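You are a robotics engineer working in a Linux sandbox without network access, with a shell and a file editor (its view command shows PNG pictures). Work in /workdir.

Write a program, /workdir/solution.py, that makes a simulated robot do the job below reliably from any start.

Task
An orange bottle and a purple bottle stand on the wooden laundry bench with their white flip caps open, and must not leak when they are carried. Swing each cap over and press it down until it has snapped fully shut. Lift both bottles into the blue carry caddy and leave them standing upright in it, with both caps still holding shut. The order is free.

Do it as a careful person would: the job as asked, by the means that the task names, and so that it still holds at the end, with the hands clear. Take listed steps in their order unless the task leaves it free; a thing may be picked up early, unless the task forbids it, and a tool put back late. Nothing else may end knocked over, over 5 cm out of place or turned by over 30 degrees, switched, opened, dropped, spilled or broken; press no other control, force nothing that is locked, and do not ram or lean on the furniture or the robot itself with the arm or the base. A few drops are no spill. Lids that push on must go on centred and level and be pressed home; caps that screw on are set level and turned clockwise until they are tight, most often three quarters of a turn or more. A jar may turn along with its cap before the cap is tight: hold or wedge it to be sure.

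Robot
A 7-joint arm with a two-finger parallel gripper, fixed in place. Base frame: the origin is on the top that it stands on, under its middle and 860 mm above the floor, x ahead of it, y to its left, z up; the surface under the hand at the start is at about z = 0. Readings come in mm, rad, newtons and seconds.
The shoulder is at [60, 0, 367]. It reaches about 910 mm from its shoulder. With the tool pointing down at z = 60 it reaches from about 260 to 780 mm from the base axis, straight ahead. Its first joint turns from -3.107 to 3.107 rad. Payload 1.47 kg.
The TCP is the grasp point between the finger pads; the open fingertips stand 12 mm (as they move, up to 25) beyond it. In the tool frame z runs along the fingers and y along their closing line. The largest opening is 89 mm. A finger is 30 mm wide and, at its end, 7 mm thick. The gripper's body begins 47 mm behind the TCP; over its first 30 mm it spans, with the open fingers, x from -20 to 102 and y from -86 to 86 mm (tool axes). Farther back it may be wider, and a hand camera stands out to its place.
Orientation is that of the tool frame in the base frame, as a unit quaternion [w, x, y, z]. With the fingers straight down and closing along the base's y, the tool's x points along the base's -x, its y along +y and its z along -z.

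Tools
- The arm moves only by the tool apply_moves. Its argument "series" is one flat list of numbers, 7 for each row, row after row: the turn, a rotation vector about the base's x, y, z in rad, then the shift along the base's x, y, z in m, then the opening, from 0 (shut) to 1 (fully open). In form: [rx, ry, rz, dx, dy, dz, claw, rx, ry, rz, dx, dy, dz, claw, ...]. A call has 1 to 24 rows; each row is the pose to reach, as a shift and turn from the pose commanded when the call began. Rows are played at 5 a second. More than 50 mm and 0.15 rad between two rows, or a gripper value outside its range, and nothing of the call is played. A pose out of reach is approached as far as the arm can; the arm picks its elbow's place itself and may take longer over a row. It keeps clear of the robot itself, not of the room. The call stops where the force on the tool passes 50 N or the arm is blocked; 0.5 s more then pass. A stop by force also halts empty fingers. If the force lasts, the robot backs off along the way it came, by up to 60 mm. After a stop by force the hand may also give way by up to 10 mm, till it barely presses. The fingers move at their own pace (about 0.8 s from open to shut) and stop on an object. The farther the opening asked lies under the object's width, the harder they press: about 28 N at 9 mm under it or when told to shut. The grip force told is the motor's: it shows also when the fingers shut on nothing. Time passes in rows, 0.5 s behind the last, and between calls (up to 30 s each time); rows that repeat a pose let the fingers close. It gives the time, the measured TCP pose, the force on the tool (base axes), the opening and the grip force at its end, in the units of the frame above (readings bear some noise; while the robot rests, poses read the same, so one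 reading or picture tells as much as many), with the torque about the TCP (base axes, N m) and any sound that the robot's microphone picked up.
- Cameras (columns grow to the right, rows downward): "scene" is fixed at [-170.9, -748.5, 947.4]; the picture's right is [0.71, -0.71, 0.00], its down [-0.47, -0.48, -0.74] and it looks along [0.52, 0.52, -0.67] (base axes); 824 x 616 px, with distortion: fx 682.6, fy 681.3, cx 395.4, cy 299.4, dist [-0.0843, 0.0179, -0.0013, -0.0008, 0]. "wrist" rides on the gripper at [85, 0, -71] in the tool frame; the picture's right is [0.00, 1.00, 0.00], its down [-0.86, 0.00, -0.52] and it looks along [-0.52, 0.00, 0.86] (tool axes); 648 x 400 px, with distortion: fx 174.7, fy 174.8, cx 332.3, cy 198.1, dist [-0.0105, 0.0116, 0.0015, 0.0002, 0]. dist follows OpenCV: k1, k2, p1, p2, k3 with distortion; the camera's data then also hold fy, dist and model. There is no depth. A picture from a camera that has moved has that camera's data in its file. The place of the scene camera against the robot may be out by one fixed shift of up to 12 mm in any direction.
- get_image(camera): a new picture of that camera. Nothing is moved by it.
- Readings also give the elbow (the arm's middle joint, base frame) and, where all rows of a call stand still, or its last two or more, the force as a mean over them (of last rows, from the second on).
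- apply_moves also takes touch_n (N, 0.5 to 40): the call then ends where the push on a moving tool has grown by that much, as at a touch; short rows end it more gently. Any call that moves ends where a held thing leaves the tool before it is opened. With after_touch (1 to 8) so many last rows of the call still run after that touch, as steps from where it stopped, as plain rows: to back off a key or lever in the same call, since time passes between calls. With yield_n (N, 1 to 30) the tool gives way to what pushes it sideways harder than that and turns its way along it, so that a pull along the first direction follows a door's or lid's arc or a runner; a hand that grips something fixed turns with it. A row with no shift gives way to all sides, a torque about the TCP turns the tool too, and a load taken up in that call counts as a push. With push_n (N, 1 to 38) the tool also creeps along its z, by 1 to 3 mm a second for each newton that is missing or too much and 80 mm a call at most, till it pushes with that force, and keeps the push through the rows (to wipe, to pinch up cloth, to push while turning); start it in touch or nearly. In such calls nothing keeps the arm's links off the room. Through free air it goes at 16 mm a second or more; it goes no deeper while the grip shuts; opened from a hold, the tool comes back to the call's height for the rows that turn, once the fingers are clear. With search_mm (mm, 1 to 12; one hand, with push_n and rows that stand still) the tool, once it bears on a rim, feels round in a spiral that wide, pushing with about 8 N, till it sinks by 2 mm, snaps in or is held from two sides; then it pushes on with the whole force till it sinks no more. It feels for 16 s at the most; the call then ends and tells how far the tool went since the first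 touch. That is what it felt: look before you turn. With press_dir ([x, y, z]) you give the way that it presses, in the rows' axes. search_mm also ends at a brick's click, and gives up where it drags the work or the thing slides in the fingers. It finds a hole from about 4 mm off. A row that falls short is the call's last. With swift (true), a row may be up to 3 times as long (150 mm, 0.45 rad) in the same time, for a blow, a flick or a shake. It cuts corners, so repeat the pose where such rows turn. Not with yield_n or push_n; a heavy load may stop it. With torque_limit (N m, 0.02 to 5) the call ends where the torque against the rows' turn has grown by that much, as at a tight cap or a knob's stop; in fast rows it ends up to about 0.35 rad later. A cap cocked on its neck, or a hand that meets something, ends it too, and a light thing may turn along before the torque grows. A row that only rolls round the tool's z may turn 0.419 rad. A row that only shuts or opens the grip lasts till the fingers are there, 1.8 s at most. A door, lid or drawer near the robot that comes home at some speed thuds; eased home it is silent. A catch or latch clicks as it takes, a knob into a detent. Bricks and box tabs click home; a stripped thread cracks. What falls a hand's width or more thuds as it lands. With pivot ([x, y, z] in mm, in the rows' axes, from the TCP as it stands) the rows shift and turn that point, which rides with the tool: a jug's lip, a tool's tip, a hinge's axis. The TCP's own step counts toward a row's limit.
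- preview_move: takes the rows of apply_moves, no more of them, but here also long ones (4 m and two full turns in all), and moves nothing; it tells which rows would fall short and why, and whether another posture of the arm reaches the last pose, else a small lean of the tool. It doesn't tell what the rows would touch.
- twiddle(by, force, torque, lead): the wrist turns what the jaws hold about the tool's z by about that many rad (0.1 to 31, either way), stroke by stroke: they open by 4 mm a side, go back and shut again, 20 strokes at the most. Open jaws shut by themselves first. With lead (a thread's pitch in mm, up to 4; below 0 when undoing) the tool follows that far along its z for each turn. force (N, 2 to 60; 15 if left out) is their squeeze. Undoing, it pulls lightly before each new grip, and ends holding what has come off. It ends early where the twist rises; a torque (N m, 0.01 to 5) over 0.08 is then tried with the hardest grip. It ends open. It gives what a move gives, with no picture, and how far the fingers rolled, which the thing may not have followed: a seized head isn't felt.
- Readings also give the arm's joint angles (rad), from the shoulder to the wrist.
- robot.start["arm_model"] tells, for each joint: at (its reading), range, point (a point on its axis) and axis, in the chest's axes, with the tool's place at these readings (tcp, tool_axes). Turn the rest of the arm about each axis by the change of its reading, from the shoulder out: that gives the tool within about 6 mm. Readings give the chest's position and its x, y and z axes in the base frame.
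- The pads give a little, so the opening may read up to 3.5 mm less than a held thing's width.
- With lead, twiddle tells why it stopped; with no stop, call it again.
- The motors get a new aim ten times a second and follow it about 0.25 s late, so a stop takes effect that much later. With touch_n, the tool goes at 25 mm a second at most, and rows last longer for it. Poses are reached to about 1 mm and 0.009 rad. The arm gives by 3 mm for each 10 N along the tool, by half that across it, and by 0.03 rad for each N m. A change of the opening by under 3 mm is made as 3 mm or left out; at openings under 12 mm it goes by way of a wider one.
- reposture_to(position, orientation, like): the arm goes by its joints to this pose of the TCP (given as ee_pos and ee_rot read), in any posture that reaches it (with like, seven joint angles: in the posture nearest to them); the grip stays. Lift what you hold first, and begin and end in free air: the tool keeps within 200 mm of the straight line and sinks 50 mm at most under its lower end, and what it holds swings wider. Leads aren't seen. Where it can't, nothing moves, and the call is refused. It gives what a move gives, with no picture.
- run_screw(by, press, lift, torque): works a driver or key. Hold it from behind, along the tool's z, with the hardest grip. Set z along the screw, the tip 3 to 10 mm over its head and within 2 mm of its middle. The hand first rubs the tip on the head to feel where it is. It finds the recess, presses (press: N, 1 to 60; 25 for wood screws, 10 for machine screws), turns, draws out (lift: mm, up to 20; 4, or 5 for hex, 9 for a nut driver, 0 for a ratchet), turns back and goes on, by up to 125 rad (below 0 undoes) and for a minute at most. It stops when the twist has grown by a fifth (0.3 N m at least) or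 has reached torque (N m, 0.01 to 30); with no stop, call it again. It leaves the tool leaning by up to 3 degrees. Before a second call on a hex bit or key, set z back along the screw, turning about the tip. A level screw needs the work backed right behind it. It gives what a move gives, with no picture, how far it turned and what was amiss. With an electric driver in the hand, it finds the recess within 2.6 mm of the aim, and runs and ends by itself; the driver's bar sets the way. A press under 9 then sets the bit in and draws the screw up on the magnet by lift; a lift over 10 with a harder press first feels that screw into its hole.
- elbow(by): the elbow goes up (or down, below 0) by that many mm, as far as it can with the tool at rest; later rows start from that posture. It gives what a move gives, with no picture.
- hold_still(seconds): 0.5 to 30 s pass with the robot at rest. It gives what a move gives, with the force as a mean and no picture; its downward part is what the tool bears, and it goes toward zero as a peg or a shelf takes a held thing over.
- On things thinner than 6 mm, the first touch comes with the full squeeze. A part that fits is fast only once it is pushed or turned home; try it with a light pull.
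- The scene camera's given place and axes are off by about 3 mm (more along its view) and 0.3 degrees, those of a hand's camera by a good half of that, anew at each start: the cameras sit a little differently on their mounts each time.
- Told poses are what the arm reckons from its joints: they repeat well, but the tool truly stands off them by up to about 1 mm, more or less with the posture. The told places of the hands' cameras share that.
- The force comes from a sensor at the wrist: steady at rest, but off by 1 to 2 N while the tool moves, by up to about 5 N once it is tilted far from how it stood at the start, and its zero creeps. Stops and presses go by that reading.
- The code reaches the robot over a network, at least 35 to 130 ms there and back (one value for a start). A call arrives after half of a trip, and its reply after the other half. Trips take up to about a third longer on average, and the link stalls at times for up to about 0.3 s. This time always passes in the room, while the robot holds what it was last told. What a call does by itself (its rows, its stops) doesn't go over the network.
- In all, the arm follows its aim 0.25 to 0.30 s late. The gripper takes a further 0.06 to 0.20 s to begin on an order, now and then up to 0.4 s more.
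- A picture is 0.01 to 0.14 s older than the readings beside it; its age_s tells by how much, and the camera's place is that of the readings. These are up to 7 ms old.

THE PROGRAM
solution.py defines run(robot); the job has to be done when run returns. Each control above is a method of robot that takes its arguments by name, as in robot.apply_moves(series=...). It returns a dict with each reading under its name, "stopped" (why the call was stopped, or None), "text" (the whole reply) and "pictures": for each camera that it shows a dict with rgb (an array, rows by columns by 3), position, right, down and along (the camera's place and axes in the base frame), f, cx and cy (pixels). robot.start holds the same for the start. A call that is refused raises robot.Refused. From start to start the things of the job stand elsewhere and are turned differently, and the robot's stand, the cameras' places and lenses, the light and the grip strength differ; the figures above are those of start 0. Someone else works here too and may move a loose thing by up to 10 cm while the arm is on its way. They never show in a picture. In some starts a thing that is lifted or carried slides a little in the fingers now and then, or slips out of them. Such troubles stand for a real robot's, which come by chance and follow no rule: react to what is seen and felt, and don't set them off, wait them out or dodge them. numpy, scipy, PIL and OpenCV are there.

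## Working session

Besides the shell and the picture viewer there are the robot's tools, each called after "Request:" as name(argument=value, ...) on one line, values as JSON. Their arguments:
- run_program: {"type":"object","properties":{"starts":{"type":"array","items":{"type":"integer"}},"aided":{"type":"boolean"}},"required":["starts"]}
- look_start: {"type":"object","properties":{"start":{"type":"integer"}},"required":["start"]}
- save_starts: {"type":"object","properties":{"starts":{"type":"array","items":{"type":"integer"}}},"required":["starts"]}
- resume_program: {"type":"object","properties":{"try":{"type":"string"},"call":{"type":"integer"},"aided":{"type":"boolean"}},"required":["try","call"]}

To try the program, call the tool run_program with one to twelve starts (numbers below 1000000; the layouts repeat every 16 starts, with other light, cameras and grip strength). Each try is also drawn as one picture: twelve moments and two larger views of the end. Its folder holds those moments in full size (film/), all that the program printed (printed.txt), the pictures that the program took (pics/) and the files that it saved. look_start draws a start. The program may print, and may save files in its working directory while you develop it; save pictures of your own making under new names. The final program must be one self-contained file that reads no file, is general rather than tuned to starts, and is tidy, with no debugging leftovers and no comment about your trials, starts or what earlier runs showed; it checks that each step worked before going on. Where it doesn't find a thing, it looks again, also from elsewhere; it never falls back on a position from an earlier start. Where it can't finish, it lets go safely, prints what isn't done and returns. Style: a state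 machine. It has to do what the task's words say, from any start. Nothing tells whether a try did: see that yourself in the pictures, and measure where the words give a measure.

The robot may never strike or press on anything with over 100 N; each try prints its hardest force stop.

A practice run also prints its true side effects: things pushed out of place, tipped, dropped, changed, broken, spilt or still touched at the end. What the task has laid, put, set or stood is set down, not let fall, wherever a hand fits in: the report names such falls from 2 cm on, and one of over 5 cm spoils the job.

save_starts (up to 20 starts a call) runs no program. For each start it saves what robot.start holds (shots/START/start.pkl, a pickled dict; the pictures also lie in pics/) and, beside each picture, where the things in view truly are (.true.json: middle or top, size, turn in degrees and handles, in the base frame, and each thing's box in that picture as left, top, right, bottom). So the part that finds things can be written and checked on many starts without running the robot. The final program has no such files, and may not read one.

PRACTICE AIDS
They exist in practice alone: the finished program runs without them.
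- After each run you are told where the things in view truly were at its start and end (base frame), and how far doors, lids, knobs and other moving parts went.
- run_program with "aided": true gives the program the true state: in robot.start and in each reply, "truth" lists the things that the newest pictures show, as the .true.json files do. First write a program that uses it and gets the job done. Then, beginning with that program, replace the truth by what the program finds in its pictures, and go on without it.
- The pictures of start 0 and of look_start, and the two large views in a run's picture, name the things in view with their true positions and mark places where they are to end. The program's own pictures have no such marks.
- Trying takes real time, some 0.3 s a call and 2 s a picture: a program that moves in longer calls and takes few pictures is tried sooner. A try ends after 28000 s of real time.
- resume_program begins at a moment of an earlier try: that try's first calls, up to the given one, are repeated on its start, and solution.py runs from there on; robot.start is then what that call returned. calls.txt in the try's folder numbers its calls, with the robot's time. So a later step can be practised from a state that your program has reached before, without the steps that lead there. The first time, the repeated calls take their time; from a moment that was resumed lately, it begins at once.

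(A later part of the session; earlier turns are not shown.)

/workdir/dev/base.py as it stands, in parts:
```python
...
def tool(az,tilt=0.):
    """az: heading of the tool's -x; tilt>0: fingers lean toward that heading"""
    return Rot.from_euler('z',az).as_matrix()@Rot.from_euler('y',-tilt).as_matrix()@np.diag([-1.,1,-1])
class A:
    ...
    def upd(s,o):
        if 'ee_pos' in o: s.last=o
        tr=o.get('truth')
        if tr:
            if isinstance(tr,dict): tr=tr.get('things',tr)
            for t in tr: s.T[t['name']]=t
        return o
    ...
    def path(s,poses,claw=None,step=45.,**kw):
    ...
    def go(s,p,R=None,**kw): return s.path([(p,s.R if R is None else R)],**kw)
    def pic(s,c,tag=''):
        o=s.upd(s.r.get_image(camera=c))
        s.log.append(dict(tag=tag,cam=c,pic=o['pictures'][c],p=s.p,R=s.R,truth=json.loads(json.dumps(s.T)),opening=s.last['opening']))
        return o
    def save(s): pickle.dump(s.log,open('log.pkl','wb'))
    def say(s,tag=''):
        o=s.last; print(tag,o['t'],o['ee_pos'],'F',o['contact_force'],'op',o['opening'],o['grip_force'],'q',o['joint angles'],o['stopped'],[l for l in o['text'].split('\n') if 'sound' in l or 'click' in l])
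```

```bash
cd /workdir; ls runs/002_start8; grep -vE '^(t:|ee_|contact|wrist_t|opening|grip_f|joint|elbow|chest|STOP|stopped in)' runs/002_start8/printed.txt | sed -e 's/ q \[[^]]*\]//' -e 's/the force on the tool changed.*got//' | cut -c1-220; head -5 runs/002_start8/calls.txt | cut -c1-300
```

```text
calls.txt
film
film.png
log.pkl
pics
printed.txt
solution.py
<class 'list'>
dict_keys(['stopped', 'text', 't', 'ee_pos', 'ee_rot', 'contact_force', 'wrist_torque', 'opening', 'grip_force', 'joint angles', 'elbow', 'out of reach, approached as far as the arm can', "joints allow a turn about the t
out of reach, approached as far as the arm can: row 2 (row 2: the arm would meet the robot's body; short by 1.0 mm and 0.052 rad)
-30 27 23.9 [365.6, 40.1, 184.1] F [-0.1, 0.1, -0.1] op 0.0 22.9 None []
    70.0 [367.0, 70.0, 66.0] 0
-22 27 25.2 [365.8, 48.7, 183.9] F [0.0, 0.0, 0.0] op 0.0 22.3 None []
    70.0 [367.0, 70.0, 66.0] 0
-16 27 26.4 [366.0, 53.4, 184.1] F [0.2, 0.2, 0.2] op 0.0 23.5 None []
    61.9 [367.0, 70.0, 66.0] 0
-10 26 27.7 [366.8, 60.6, 182.5] F [0.1, -0.1, 0.2] op 0.0 22.6 None []
    47.8 [367.0, 70.0, 66.0] 0
-5 24 28.8 [366.4, 64.4, 181.5] F [0.2, 0.1, 0.4] op 0.0 22.6 None []
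    41.2 [367.0, 70.0, 66.0] 0
0 20 30.0 [367.1, 70.3, 177.2] F [-0.3, -0.1, 0.4] op 0.0 22.5 None []
    27.9 [367.0, 70.0, 66.0] 0
3 16 31.1 [367.0, 72.8, 173.0] F [-0.1, 0.1, 0.4] op 0.0 22.7 None []
    18.6 [367.0, 70.0, 66.0] 0
5 12 32.1 [367.4, 75.4, 168.5] F [-0.1, -0.3, 0.5] op 0.0 22.8 None ['heard: click']
    0.0 [367.0, 70.0, 66.0] 0
6 10 33.1 [367.5, 75.3, 167.5] F [0.0, 0.0, 0.5] op 0.0 23.4 None []
    0.0 [367.0, 70.0, 66.0] 0
press3 34.6 [367.8, 74.8, 164.4] F [-0.1, 0.0, 0.8] op 0.0 22.2 stopped in row 4:  []
    -0.0 [367.0, 70.0, 66.0] 0
press6 36.1 [368.0, 76.0, 164.3] F [-0.5, 0.5, 1.1] op 0.0 22.2 stopped in row 3:  []
    -0.0 [367.0, 70.0, 66.0] 0
press10 37.6 [368.0, 76.0, 164.4] F [0.1, -0.2, 0.7] op 0.0 22.8 stopped in row 4:  []
    -0.0 [367.0, 70.0, 66.0] 0
press15 39.3 [368.2, 76.3, 164.3] F [0.2, 0.3, 0.9] op 0.0 22.2 stopped in row 4:  []
    -0.0 [367.0, 70.0, 66.0] 0
press20 41.1 [368.3, 76.5, 164.3] F [-0.1, 0.1, 1.6] op 0.0 22.1 stopped in row 5:  []
    -0.0 [367.0, 70.0, 66.0] 0
press30 43.4 [368.9, 75.3, 164.3] F [0.6, 0.5, 1.2] op 0.0 22.1 stopped in row 6:  []
    -0.0 [367.0, 70.0, 66.0] 0
    -0.0 [367.0, 70.0, 66.0] 0
-30 27 49.9 [309.2, -54.6, 173.8] F [0.0, 0.3, 0.4] op 0.0 22.7 None []
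    70.0 [321.0, -82.0, 61.0] 0
-22 27 51.1 [311.5, -62.5, 173.7] F [0.1, 0.3, 0.3] op 0.0 22.4 None []
    70.0 [321.0, -82.0, 61.0] 0
-16 27 52.3 [314.9, -67.3, 173.9] F [-0.3, 0.2, 0.4] op 0.0 22.6 None []
    60.1 [321.0, -82.0, 61.0] 0
-10 26 53.5 [317.0, -72.8, 174.0] F [-0.2, 0.3, 0.4] op 0.0 23.0 None []
    51.0 [321.0, -82.0, 61.0] 0
-5 24 54.7 [318.6, -76.7, 170.3] F [-0.3, 0.1, 0.2] op 0.0 22.3 None []
    39.8 [321.0, -82.0, 61.0] 0
0 20 55.9 [321.2, -82.7, 167.6] F [-0.3, 0.4, 0.4] op 0.0 22.6 None []
    28.6 [321.0, -82.0, 61.0] 0
3 16 57.1 [322.4, -84.6, 162.5] F [-0.4, 0.1, 0.4] op 0.0 22.7 None []
    17.7 [321.0, -82.0, 61.0] 0
5 12 58.2 [323.2, -86.0, 158.5] F [0.2, 0.1, 0.1] op 0.0 22.0 None ['heard: click']
    0.0 [321.0, -82.0, 61.0] 0
6 10 59.2 [322.8, -87.9, 157.9] F [0.0, 0.2, 0.5] op 0.0 22.5 None []
    0.0 [321.0, -82.0, 61.0] 0
press3 60.8 [323.1, -88.3, 154.4] F [-0.1, 0.1, 0.5] op 0.0 22.2 stopped in row 4:  []
    -0.0 [321.0, -82.0, 61.0] 0
press6 62.1 [323.2, -88.7, 154.4] F [-0.5, 0.3, 1.0] op 0.0 22.0 stopped in row 3:  []
    -0.0 [321.0, -82.0, 61.0] 0
press10 63.7 [323.5, -88.4, 154.4] F [-0.1, -0.4, 0.9] op 0.0 22.0 stopped in row 4:  []
    -0.0 [321.0, -82.0, 61.0] 0
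press15 65.3 [323.8, -88.8, 154.2] F [-0.4, -0.2, 1.1] op 0.0 21.6 stopped in row 4:  []
    -0.0 [321.0, -82.0, 61.0] 0
press20 67.2 [324.1, -88.6, 154.2] F [-0.4, -0.1, 1.4] op 0.0 21.4 stopped in row 5:  []
    -0.0 [321.0, -82.0, 61.0] 0
press30 69.3 [326.4, -90.2, 154.4] F [-0.7, 0.4, 2.7] op 0.0 21.7 stopped in row 6:  []
    -0.0 [321.0, -82.0, 61.0] 0
    -0.0 [321.0, -82.0, 61.0] 0
 73.7 [521.2, 0.5, 299.4] F [-0.3, 0.9, 0.1] op 88.4 0.1 None []
 76.3 [650.1, -60.4, 299.2] F [-0.5, 0.4, 0.4] op 88.4 0.1 None []
 79.6 [650.2, 67.7, 300.3] F [-0.3, 0.1, 0.4] op 88.4 0.1 None []
 83.4 [680.5, -59.0, 289.7] F [0.1, 0.4, 0.1] op 88.4 0.0 None []
 86.8 [560.0, -0.0, 199.8] F [-0.2, 0.2, 0.1] op 88.4 0.0 None []
1 2.2 s apply_moves
2 2.3 s get_image
3 3.4 s apply_moves
4 3.5 s get_image
5 5.6 s apply_moves
```

View /workdir/runs/002_start8/film.png

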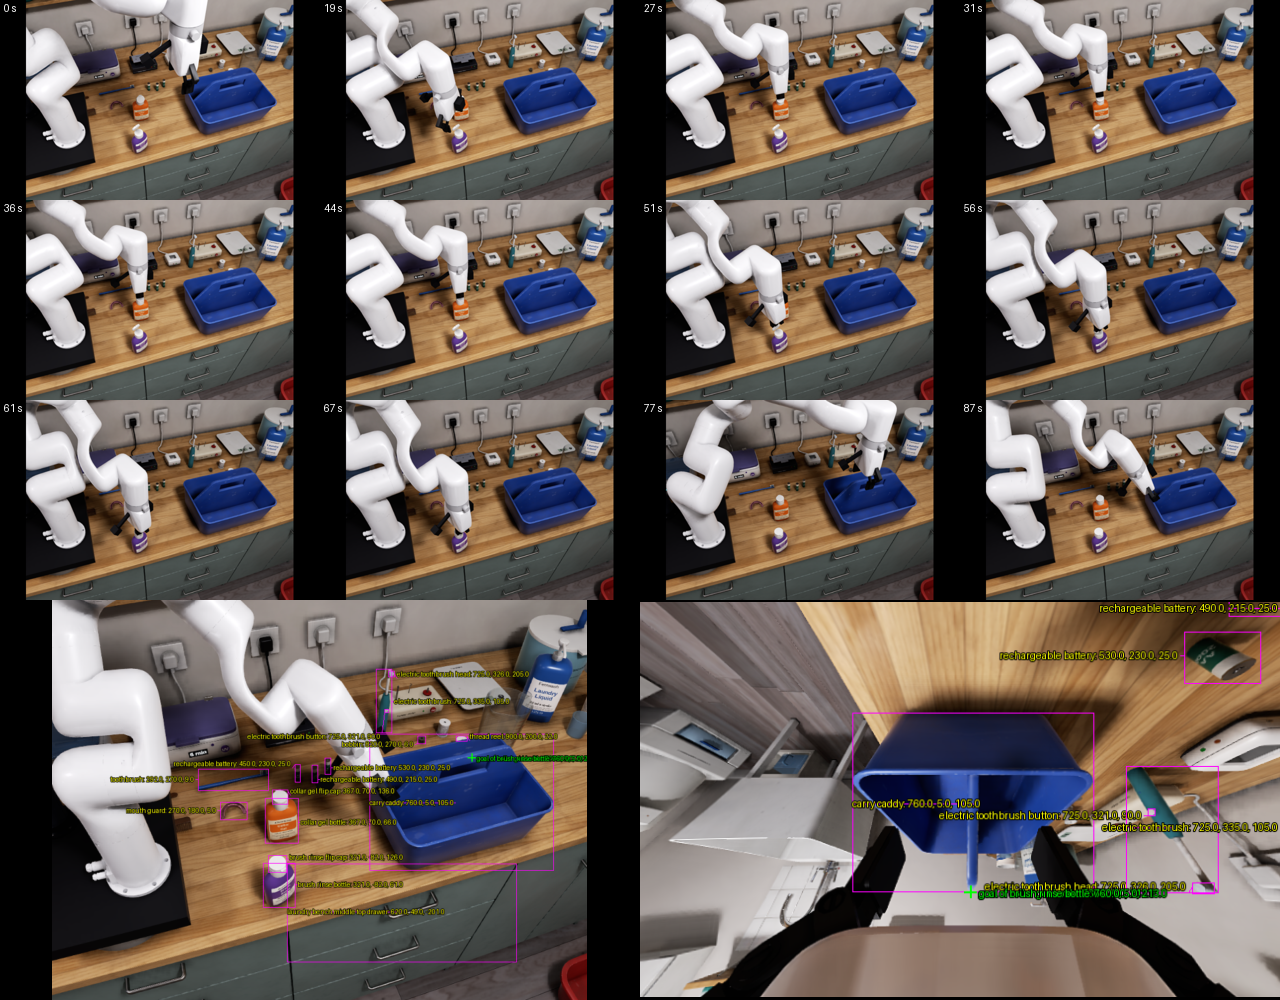

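```bash
cd /workdir; python3 -c "
import cv2,numpy as np,pickle
L=pickle.load(open('runs/002_start8/log.pkl','rb'))
W=[l for l in L if l['cam']=='wrist']
print([(i,l['tag']) for i,l in enumerate(W)])
ims=[W[i]['pic']['rgb'][:,:,::-1] for i in (0,1,2,5,6,8,10,11,13,14,15,17)]
cv2.imwrite('/tmp/w.png',np.vstack([np.hstack(ims[i*3:i*3+3]) for i in range(4)]))
"
```

```text
[(0, 'collar gel'), (1, 'collar gel'), (2, 'collar gel'), (3, 'collar gel'), (4, 'collar gel'), (5, 'brush rinse'), (6, 'brush rinse'), (7, 'brush rinse'), (8, 'brush rinse'), (9, 'brush rinse'), (10, 'pre'), (11, 'after'), (12, 'pre'), (13, 'after'), (14, 'caddy'), (15, 'caddy'), (16, 'caddy'), (17, 'caddy'), (18, 'caddy')]
```

View /tmp/w.png

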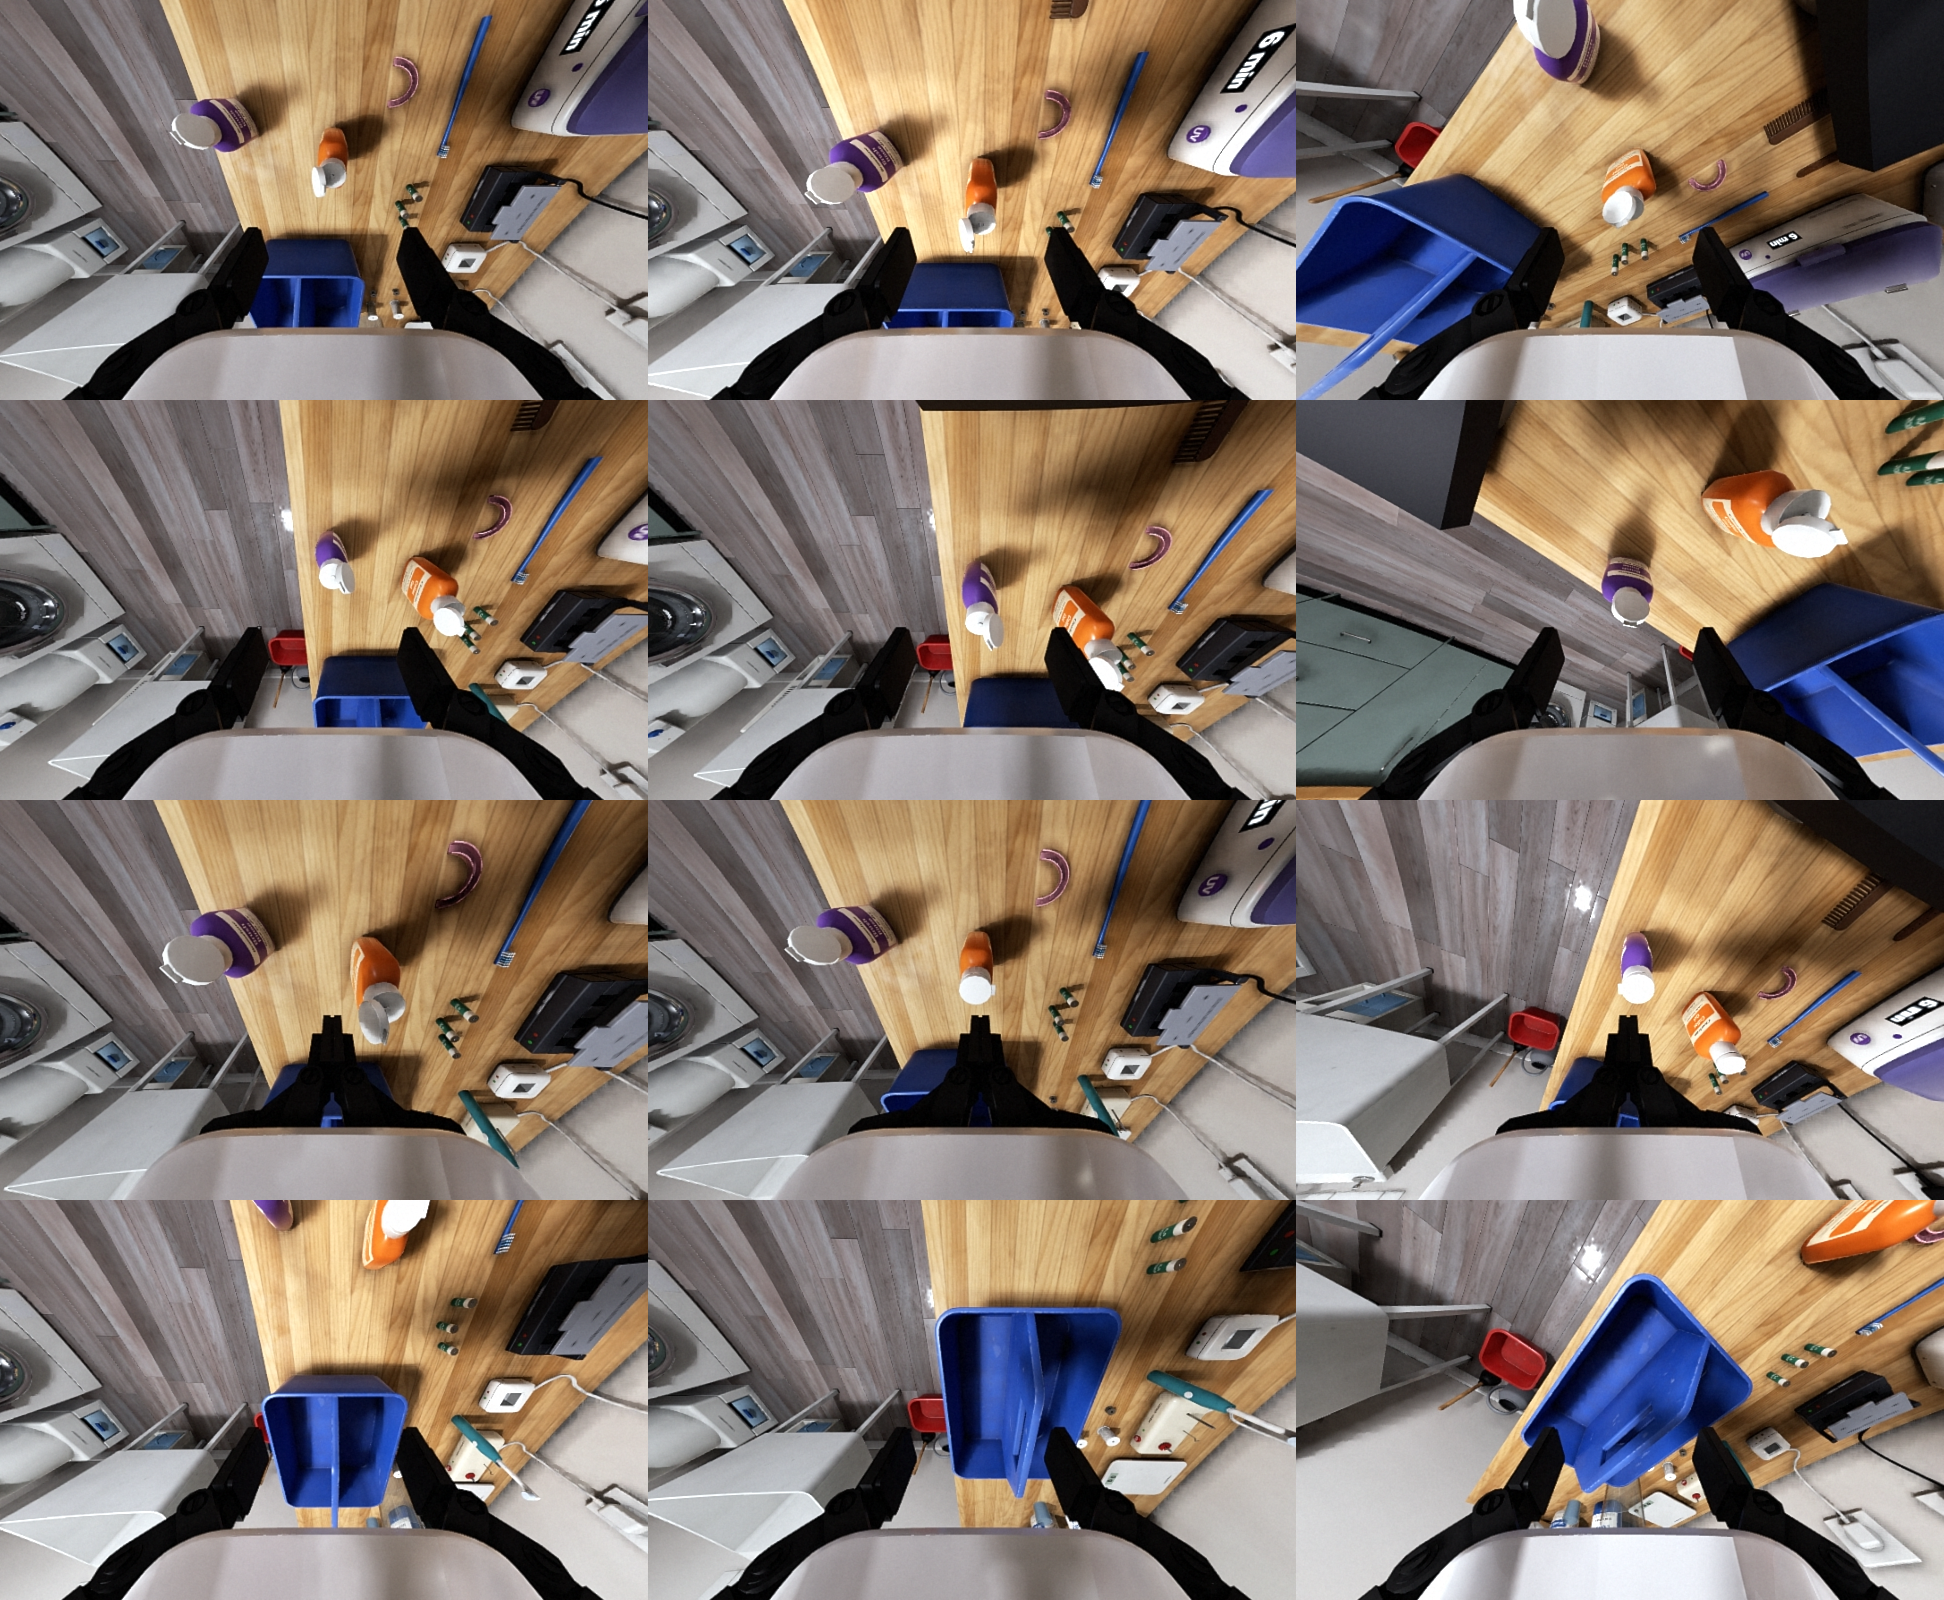

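```bash
cd /workdir; cat > dev/vis.py <<'E'
import numpy as np, cv2, pickle, json
def project(c,P):
    d=np.asarray(P,float)-c['position']
    z=np.maximum(d@c['along'],1e-3);x=d@c['right']/z;y=d@c['down']/z
    k1,k2,p1,p2,k3=c['dist'];r=x*x+y*y;g=1+k1*r+k2*r*r+k3*r**3
    return np.stack([c['f']*(x*g+2*p1*x*y+p2*(r+2*x*x))+c['cx'],c['fy']*(y*g+p1*(r+2*y*y)+2*p2*x*y)+c['cy']],-1)
def place(P,x,y,yaw):
    c,s=np.cos(yaw),np.sin(yaw);return P@np.array([[c,s,0],[-s,c,0],[0,0,1]])+[x,y,0]
def rrect(a,b,r,z,n=6):
    o=[]
    for k,(sx,sy) in enumerate(((1,1),(-1,1),(-1,-1),(1,-1))):
        t=np.linspace(0,np.pi/2,n)+k*np.pi/2
        o.append(np.c_[sx*(a-r)+r*np.cos(t),sy*(b-r)+r*np.sin(t),np.full(n,z)])
    return np.vstack(o)
def dens(P,n=6):
    Q=np.vstack([P,P[:1]]);return np.vstack([np.linspace(Q[i],Q[i+1],n,endpoint=False) for i in range(len(P))])
def start(s):
    st=pickle.load(open(f'/workdir/shots/{s}/start.pkl','rb'));T={}
    for c in ('scene','wrist'):
        for t in json.load(open(f'/workdir/shots/{s}/pics/000_{c}.true.json'))['things']: T[t['name']]=t
    return st,T
def overlay(c,curves,k,box):
    x0,y0,x1,y1=[int(v) for v in box]
    im=cv2.warpAffine(c['rgb'][:,:,::-1].copy(),np.array([[k,0,-x0*k],[0,k,-y0*k]],float),((x1-x0)*k,(y1-y0)*k),flags=cv2.INTER_CUBIC)
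    for P,col in curves:
        uv=(project(c,P)-[x0,y0])*k if P.shape[1]==3 else (P-[x0,y0])*k
        cv2.polylines(im,[np.round(uv*16).astype(np.int32)],True,col,1,cv2.LINE_AA,4)
    return im
E
cat > /tmp/a.py <<'E'
import sys;sys.path.insert(0,'dev');from vis import *
L=pickle.load(open('runs/002_start8/log.pkl','rb'));W=[l for l in L if l['cam']=='wrist']
rim=dens(rrect(180,130,25,120));foot=dens(rrect(163,113,20,0));
div=dens(np.array([[-175,0,120],[-175,0,130],[-100,0,210],[100,0,210],[175,0,130],[175,0,120.]]))
out=[]
items=[(W[i]['pic'],W[i]['truth']['carry caddy']) for i in (15,17,18)]
for s in (4,12,14): st,T=start(s);items.append((st['pictures']['scene'],T['carry caddy']))
for c,t in items:
    f=lambda P:place(P,*t['centre'][:2],np.radians(t['yaw']))
    m=project(c,f(rim)).mean(0)
    out.append(overlay(c,[(f(rim),(0,255,0)),(f(foot),(0,255,255)),(f(div),(0,0,255))],2,[m[0]-160,m[1]-140,m[0]-160+320,m[1]+140])[:556,:636])
cv2.imwrite('/tmp/w.png',np.vstack([np.hstack(out[:3]),np.hstack(out[3:])]))
E
python3 /tmp/a.py
```

```text
(no output)
```

View /tmp/w.png

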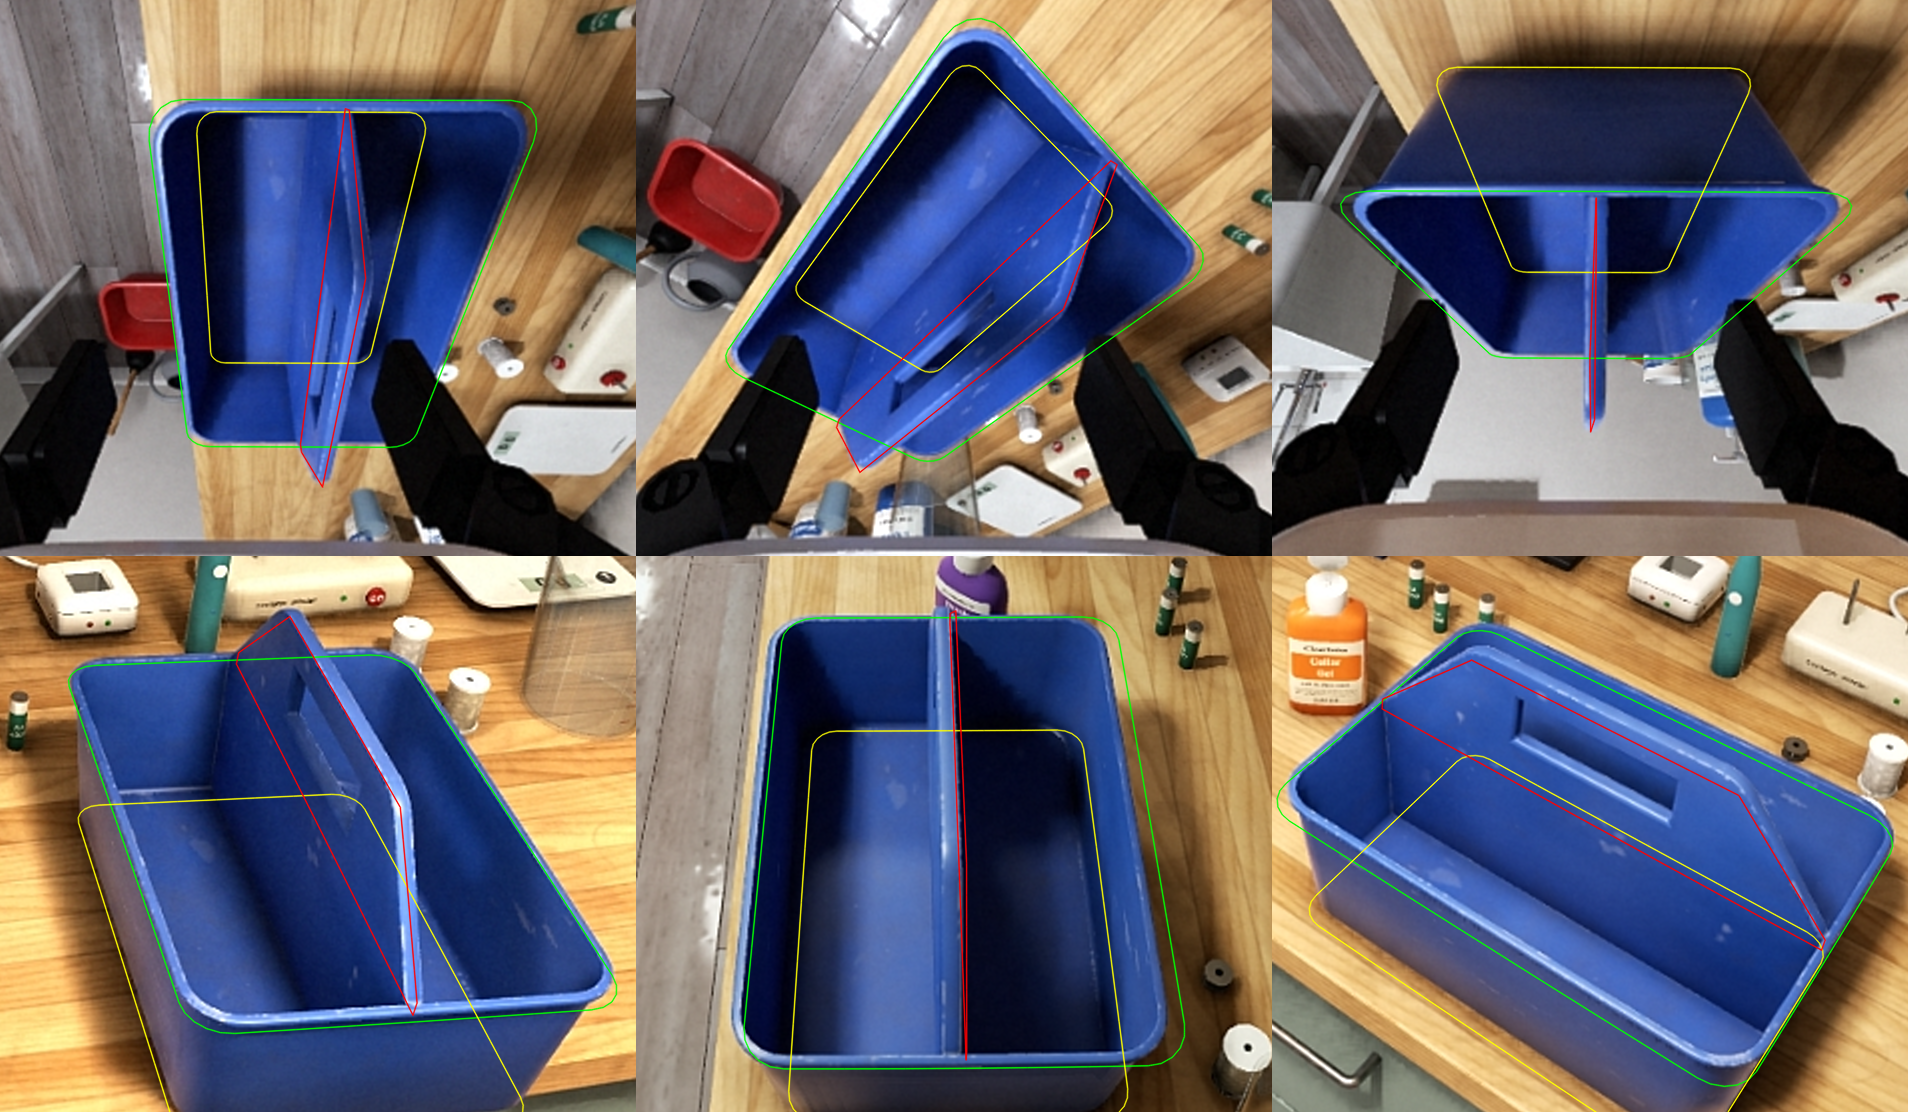

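```bash
cd /workdir; cat > /tmp/a.py <<'E'
import sys;sys.path.insert(0,'dev');from vis import *
L=pickle.load(open('runs/002_start8/log.pkl','rb'));W=[l for l in L if l['cam']=='wrist']
def sup(a,b,n,z,N=32):
    t=np.linspace(0,2*np.pi,N,endpoint=False);c,s=np.cos(t),np.sin(t)
    return np.c_[a*np.sign(c)*abs(c)**(2/n),b*np.sign(s)*abs(s)**(2/n),np.full(N,z)]
def hull(c,P): return cv2.convexHull(project(c,P).astype(np.float32))[:,0].astype(float)
def flap(top,ang):
    P=np.vstack([sup(17,17,2,0),sup(17,17,2,8)])-[0,17,0];a=np.radians(ang)
    return np.c_[P[:,0],P[:,1]*np.cos(a)+P[:,2]*np.sin(a)+17,-P[:,1]*np.sin(a)+P[:,2]*np.cos(a)+top]
M={'collar gel':(132,[(0,31,17),(4,34,20),(96,34,20),(105,31,19),(111,18,16)],4),'brush rinse':(122,[(0,28,16),(5,31,18),(50,34,20),(80,32,19),(92,27,18),(101,17,16)],2.3)}
out=[]
for nm,idx,ss in (('collar gel',(1,2,5,8,10),(4,14,3)),('brush rinse',(0,1,6,8,10),(4,8,15))):
    items=[(W[i]['pic'],W[i]['truth']) for i in idx]+[(start(s)[0]['pictures']['scene'],start(s)[1]) for s in ss]
    for c,T in items:
        t=T[nm+' bottle'];top,prof,n=M[nm]
        f=lambda P:place(P,*t['centre'][:2],np.radians(t['yaw']))
        body=np.vstack([sup(a,b,n,z) for z,a,b in prof]);col=np.vstack([sup(17,17,2,top-21),sup(17,17,2,top)])
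        m=project(c,f(np.array([[0,0,100.]])))[0]
        out.append(overlay(c,[(hull(c,f(body)),(0,255,0)),(hull(c,f(col)),(255,0,0)),(hull(c,f(flap(top,T[nm+' flip cap']['now']))),(0,0,255))],3,[int(m[0])-80,int(m[1])-65,int(m[0])+80,int(m[1])+75]))
cv2.imwrite('/tmp/w.png',np.vstack([np.hstack(out[i*4:i*4+4]) for i in range(4)]))
E
python3 /tmp/a.py
```

```text
(no output)
```

View /tmp/w.png

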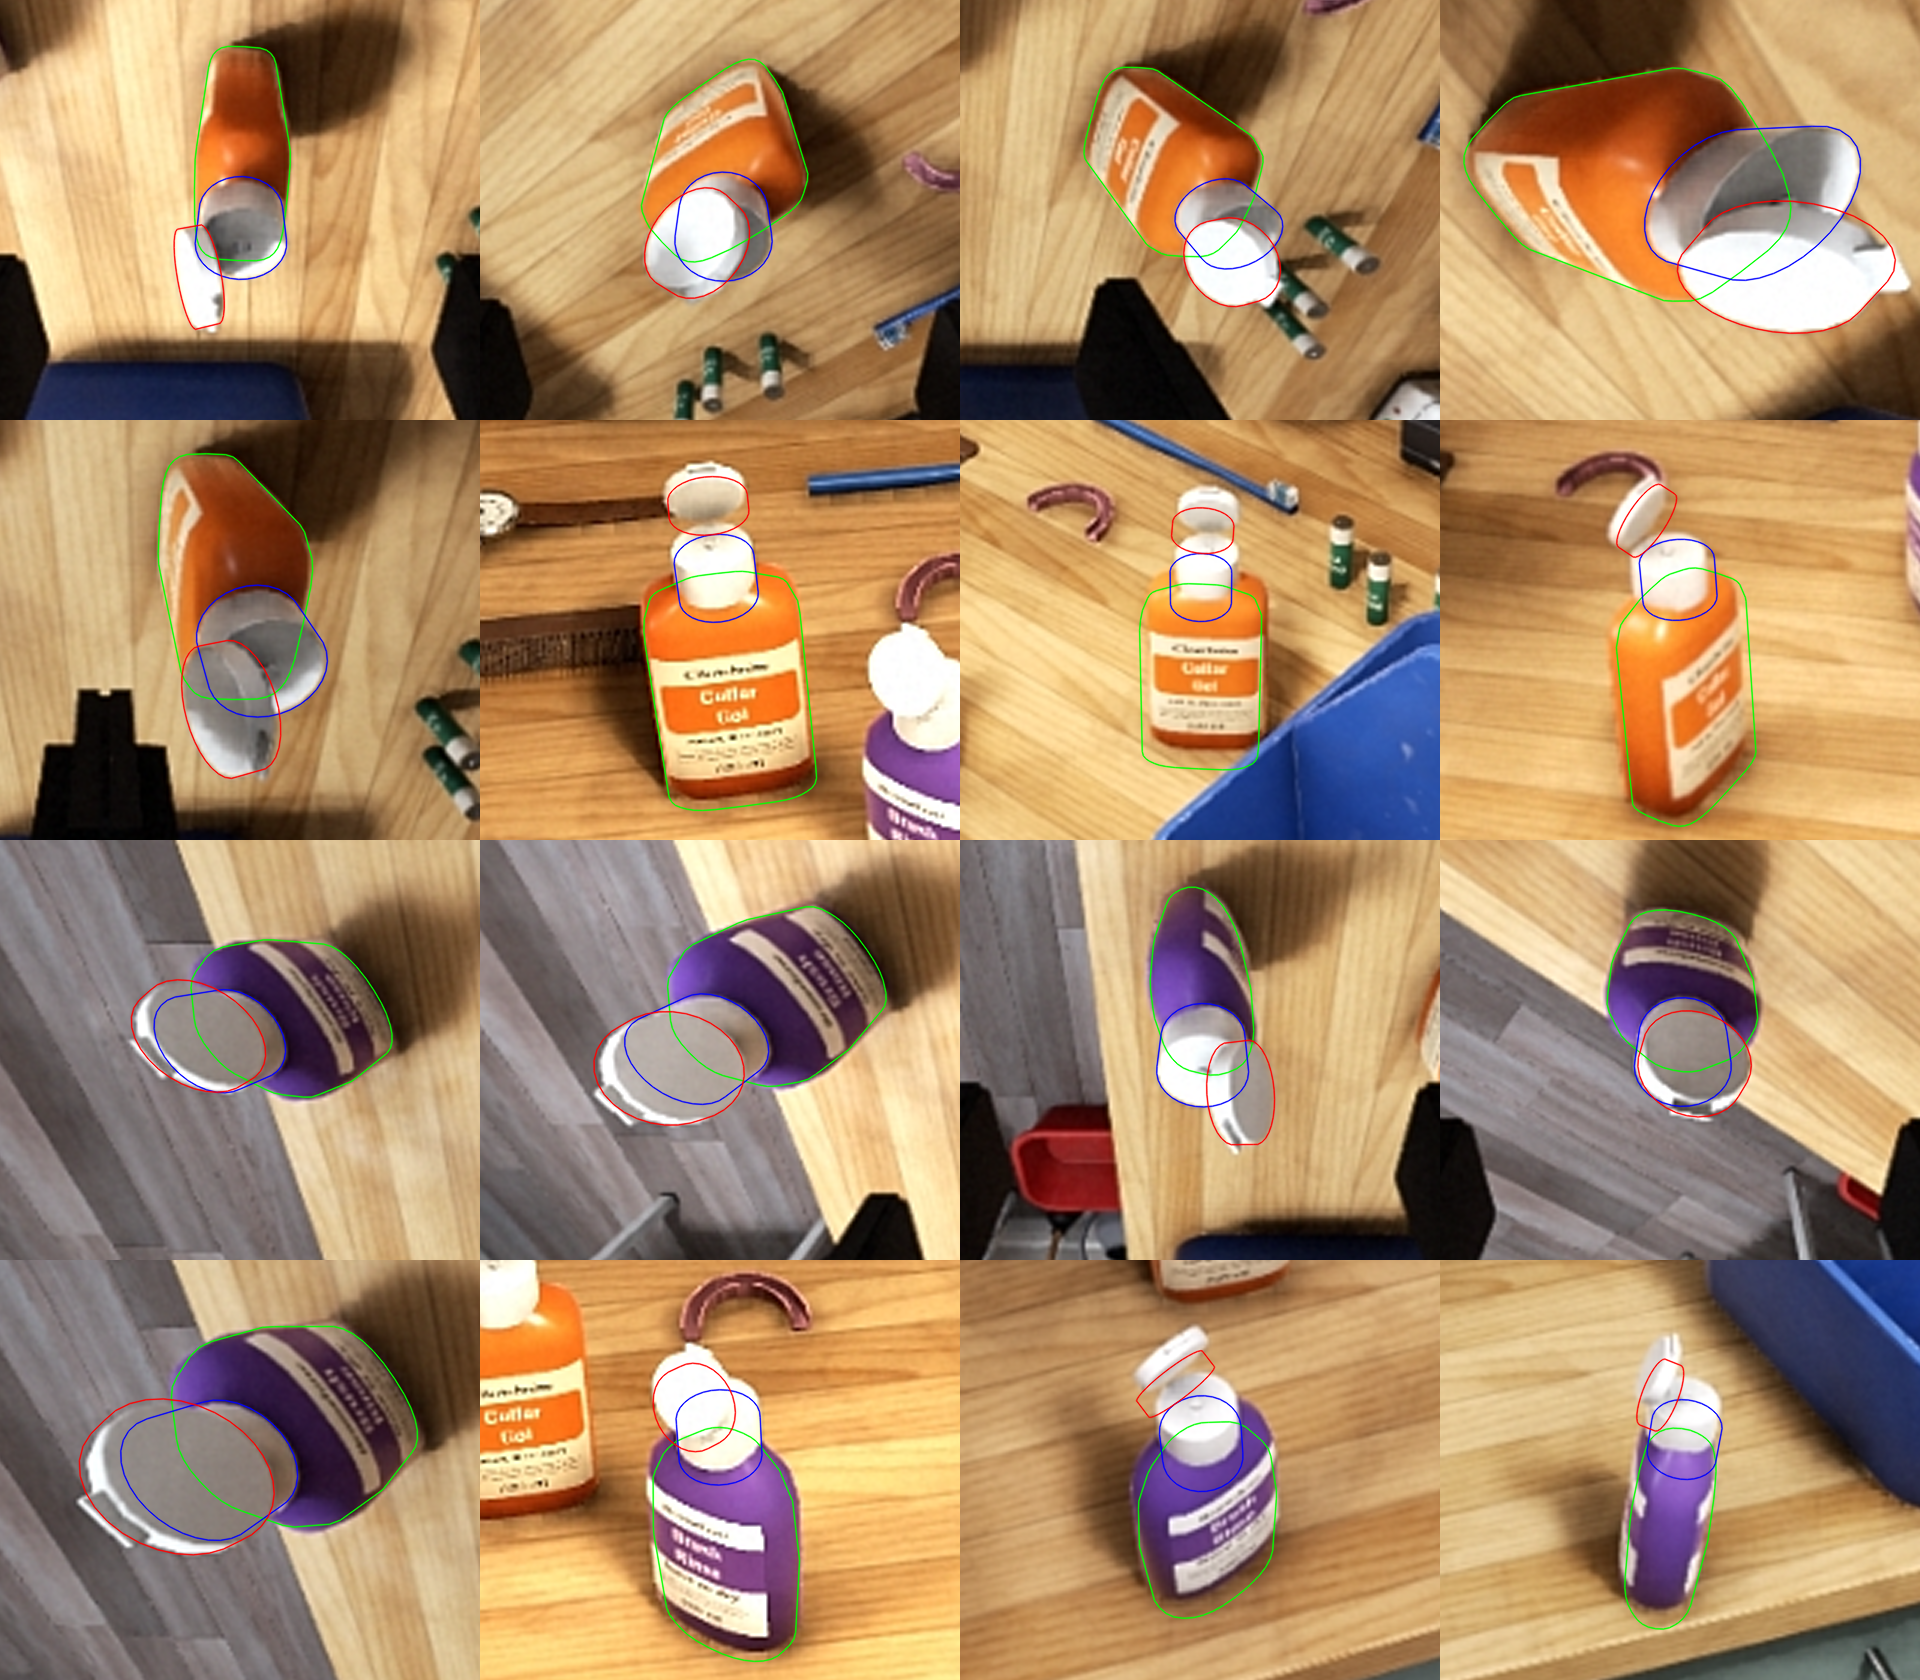

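```bash
cd /workdir; cat > dev/e2.py <<'E'
def run(robot):
    a=A(robot)
    cam=robot.start['pictures']['scene']
    a.go([420,-30,340])
    o=a.upd(robot.reposture_to(position=[420,-30,340],orientation=[0,1,0,0],like=[0,0,0,1.5,0,1.5,0])); print(o['text'])
    a.pic('scene')
    p=cam['position']+cam['along']*620+cam['down']*70
    B=np.c_[cam['right'],cam['along'],-cam['down']]
    print(p)
    for az,claw in ((np.pi,1),(np.pi,.56),(np.pi/2,.56),(np.pi/2,1)):
        R=Rot.from_euler('z',np.arctan2(cam['right'][1],cam['right'][0])).as_matrix()@Rot.from_euler('x',-0.45).as_matrix()@tool(az)
        o=a.go(p,R,claw=claw);a.go(p,R); a.say(); a.pic('scene','hand'); a.pic('wrist','hand')
    rows=[0,0,0,.5,0,0,1, 0,0,0,.1,0,0,1]
    o=robot.preview_move(series=rows); print(o)
    o=robot.preview_move(series=[0,0,0,.05,0,0,1]); print(o)
    o=robot.preview_move(series=[0,0,3,.05,0,0,1,0,0,6,.05,0,0,1]); print(o)
    o=robot.preview_move(series=[0,0,-3,.05,0,0,1,0,0,-6,.05,0,0,1]); print(o)
    a.save()
E
cat dev/base.py dev/e2.py > solution.py
```

```text
(no output)
```

Request:
run_program(starts=[3], aided=true)

```text
start 3: the program ran to its end; ended at 22 s after 23 calls; force stops 0; side effects: none; picture: runs/003_start3/film.png
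truly, at the start (base frame, mm): collar gel flip cap middle [416.0, -58.0, 149.0], turned to 70.0 degrees (shut 0.0, open 150.0); brush rinse flip cap middle [549.0, 96.0, 139.0], turned to 70.0 degrees (shut 0.0, open 150.0); collar gel bottle middle [430.0, -63.0, 66.0], turned 72.0 degrees; carry caddy middle [810.0, 5.0, 105.0], turned 0.0 degrees; brush rinse bottle middle [536.0, 87.0, 61.0], turned -56.0 degrees
truly, at the end (base frame, mm): collar gel flip cap middle [416.0, -58.0, 149.0], turned to 70.0 degrees (shut 0.0, open 150.0); brush rinse flip cap middle [549.0, 96.0, 139.0], turned to 70.0 degrees (shut 0.0, open 150.0); collar gel bottle middle [430.0, -63.0, 66.0], turned 72.0 degrees; carry caddy middle [810.0, 5.0, 105.0], turned 0.0 degrees; brush rinse bottle middle [536.0, 87.0, 61.0], turned -56.0 degrees
truly, parts that move: collar gel flip cap turns from 0 (shut) to 150 (open) degrees: 70 at the start, 70 to 70 on the way, 70 at the end; brush rinse flip cap turns from 0 (shut) to 150 (open) degrees: 70 at the start, 70 to 70 on the way, 70 at the end
0]}], 'pictures': {}}
{'stopped': None, 'text': 'would fall short: row 1, 2 (row 1: the arm is stretched; short by 10.0 mm and 0.559 rad; another posture of the arm reaches the last pose)', 'would fall short': 'row 1, 2 (row 1: the arm is stretched; short by 10.0 mm and 0.559 rad; another posture of the arm reaches the last pose)', 'truth': [{'name': 'collar gel flip cap', 'centre': [416.0, -58.0, 149.0], 'handles': [[421.0, -60.0, 168.0]], 'moves': 'turns', 'axis': [-0.31, -0.95, 0.0], 'pivot': [414.0, -58.0, 132.0], 'now': 70.0, 'shut_open': [0.0, 150.0]}, {'name': 'brush rinse flip cap', 'centre': [549.0, 96.0, 139.0], 'handles': [[544.0, 92.0, 158.0]], 'moves': 'turns', 'axis':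 [-0.56, 0.83, 0.0], 'pivot': [550.0, 97.0, 122.0], 'now': 70.0, 'shut_open': [0.0, 150.0]}, {'name': 'collar gel bottle', 'centre': [430.0, -63.0, 66.0], 'size': [68.0, 40.0, 132.0], 'yaw': 72.0, 'tilt': 0, 'foot_top_z': [0.0, 132.0]}, {'name': 'carry caddy', 'centre': [810.0, 5.0, 105.0], 'size': [360.0, 260.0, 210.0], 'yaw': 0.0, 'tilt': 0, 'foot_top_z': [0.0, 210.0], 'handles': [[810.0, 5.0, 198.0]]}, {'name': 'brush rinse bottle', 'centre': [536.0, 87.0, 61.0], 'size': [68.0, 40.0, 122.0], 'yaw': -56.0, 'tilt': 0, 'foot_top_z': [0.0, 122.0]}], 'pictures': {}}
{'stopped': None, 'text': 'would fall short: row 1, 2 (row 1: the arm is stretched; short by 37.0 mm and 2.129 rad; another posture of the arm reaches the last pose)', 'would fall short': 'row 1, 2 (row 1: the arm is stretched; short by 37.0 mm and 2.129 rad; another posture of the arm reaches the last pose)', 'truth': [{'name': 'collar gel flip cap', 'centre': [416.0, -58.0, 149.0], 'handles': [[421.0, -60.0, 168.0]], 'moves': 'turns', 'axis': [-0.31, -0.95, 0.0], 'pivot': [414.0, -58.0, 132.0], 'now': 70.0, 'shut_open': [0.0, 150.0]}, {'name': 'brush rinse flip cap', 'centre': [549.0, 96.0, 139.0], 'handles': [[544.0, 92.0, 158.0]], 'moves': 'turns', 'axis': [-0.56, 0.83, 0.0], 'pivot': [550.0, 97.0, 122.0], 'now': 70.0, 'shut_open': [0.0, 150.0]}, {'name': 'collar gel bottle', 'centre': [430.0, -63.0, 66.0], 'size': [68.0, 40.0, 132.0], 'yaw': 72.0, 'tilt': 0, 'foot_top_z': [0.0, 132.0]}, {'name': 'carry caddy', 'centre': [810.0, 5.0, 105.0], 'size': [360.0, 260.0, 210.0], 'yaw': 0.0, 'tilt': 0, 'foot_top_z': [0.0, 210.0], 'handles': [[810.0, 5.0, 198.0]]}, {'name': 'brush rinse bottle', 'centre': [536.0, 87.0, 61.0], 'size': [68.0, 40.0, 122.0], 'yaw': -56.0, 'tilt': 0, 'foot_top_z': [0.0, 122.0]}], 'pictures':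 {}}
```

```bash
cd /workdir; cut -c1-260 runs/003_start3/printed.txt; cat > /tmp/a.py <<'E'
import sys;sys.path.insert(0,'dev');from vis import *
L=pickle.load(open('runs/003_start3/log.pkl','rb'));S=[l for l in L if l['cam']=='scene' and l['tag']=='hand']
out=[]
for k,l in enumerate(S):
    c=l['pic'];p,R=l['p'],l['R'];cv=[]
    ax=0 if k<2 else 1
    for v in range(-100,121,20):
        P=np.zeros((2,3));P[:,ax]=v;P[:,2]=(-260,40);cv.append((P@R.T+p,(0,255,0) if v else (0,0,255)))
    for v in range(-260,41,20):
        P=np.zeros((2,3));P[:,ax]=(-100,120);P[:,2]=v;cv.append((P@R.T+p,(0,255,0) if v%100 else (0,0,255)))
    m=project(c,p[None])[0]
    out.append(overlay(c,cv,2,[int(m[0])-160,int(m[1])-340,int(m[0])+160,int(m[1])+50]))
cv2.imwrite('/tmp/w.png',np.hstack([out[0],out[2],out[3]]))
E
python3 /tmp/a.py
```

```text
t: 7.0
ee_pos: [420.2, -31.1, 340.6]
ee_rot: [0.0, 1.0, 0.0, -0.001]
contact_force: [-0.4, 0.3, 0.0]
wrist_torque: [-0.05, -0.05, -0.01]
opening: 88.8
grip_force: 0.0
joint angles: [-0.056, -0.374, -0.026, 2.37, -0.01, 1.145, -0.077]
elbow: [1.9, 1.9, 659.1]
chest position: [0.0, -0.0, 367.0]
chest axes: [[1.0, 0.0, 0.0], [0.0, 1.0, 0.0], [0.0, 0.0, 1.0]]
[ 612.891 -339.013  357.003]
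 12.2 [612.4, -338.9, 357.0] F [-0.4, 0.0, -0.8] op 88.8 0.1 q [-0.271, 0.408, -0.213, 1.538, -0.34, 0.963, -0.454] None []
 14.7 [613.2, -338.8, 356.9] F [-0.1, 0.0, -0.2] op 49.9 0.1 q [-0.271, 0.412, -0.213, 1.534, -0.34, 0.965, -0.454] None []
 18.9 [612.6, -339.8, 356.3] F [-0.1, -0.1, -0.2] op 49.9 0.0 q [-0.084, 0.438, -0.45, 1.539, -0.215, 0.942, 1.042] None []
 21.5 [612.6, -338.7, 357.3] F [0.0, 0.2, -0.2] op 88.8 0.0 q [-0.082, 0.436, -0.45, 1.541, -0.216, 0.946, 1.044] None []
{'stopped': None, 'text': 'would fall short: row 1, 2 (row 1: the arm is stretched; short by 383.0 mm and 0.0 rad; another posture of the arm reaches the last pose)', 'would fall short': 'row 1, 2 (row 1: the arm is stretched; short by 383.0 mm and 0.0 rad; an
{'stopped': None, 'text': 'every row is in reach', 'every row is in reach': '', 'truth': [{'name': 'collar gel flip cap', 'centre': [416.0, -58.0, 149.0], 'handles': [[421.0, -60.0, 168.0]], 'moves': 'turns', 'axis': [-0.31, -0.95, 0.0], 'pivot': [414.0, -58.0
{'stopped': None, 'text': 'would fall short: row 1, 2 (row 1: the arm is stretched; short by 10.0 mm and 0.559 rad; another posture of the arm reaches the last pose)', 'would fall short': 'row 1, 2 (row 1: the arm is stretched; short by 10.0 mm and 0.559 rad; 
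{'stopped': None, 'text': 'would fall short: row 1, 2 (row 1: the arm is stretched; short by 37.0 mm and 2.129 rad; another posture of the arm reaches the last pose)', 'would fall short': 'row 1, 2 (row 1: the arm is stretched; short by 37.0 mm and 2.129 rad; 
```

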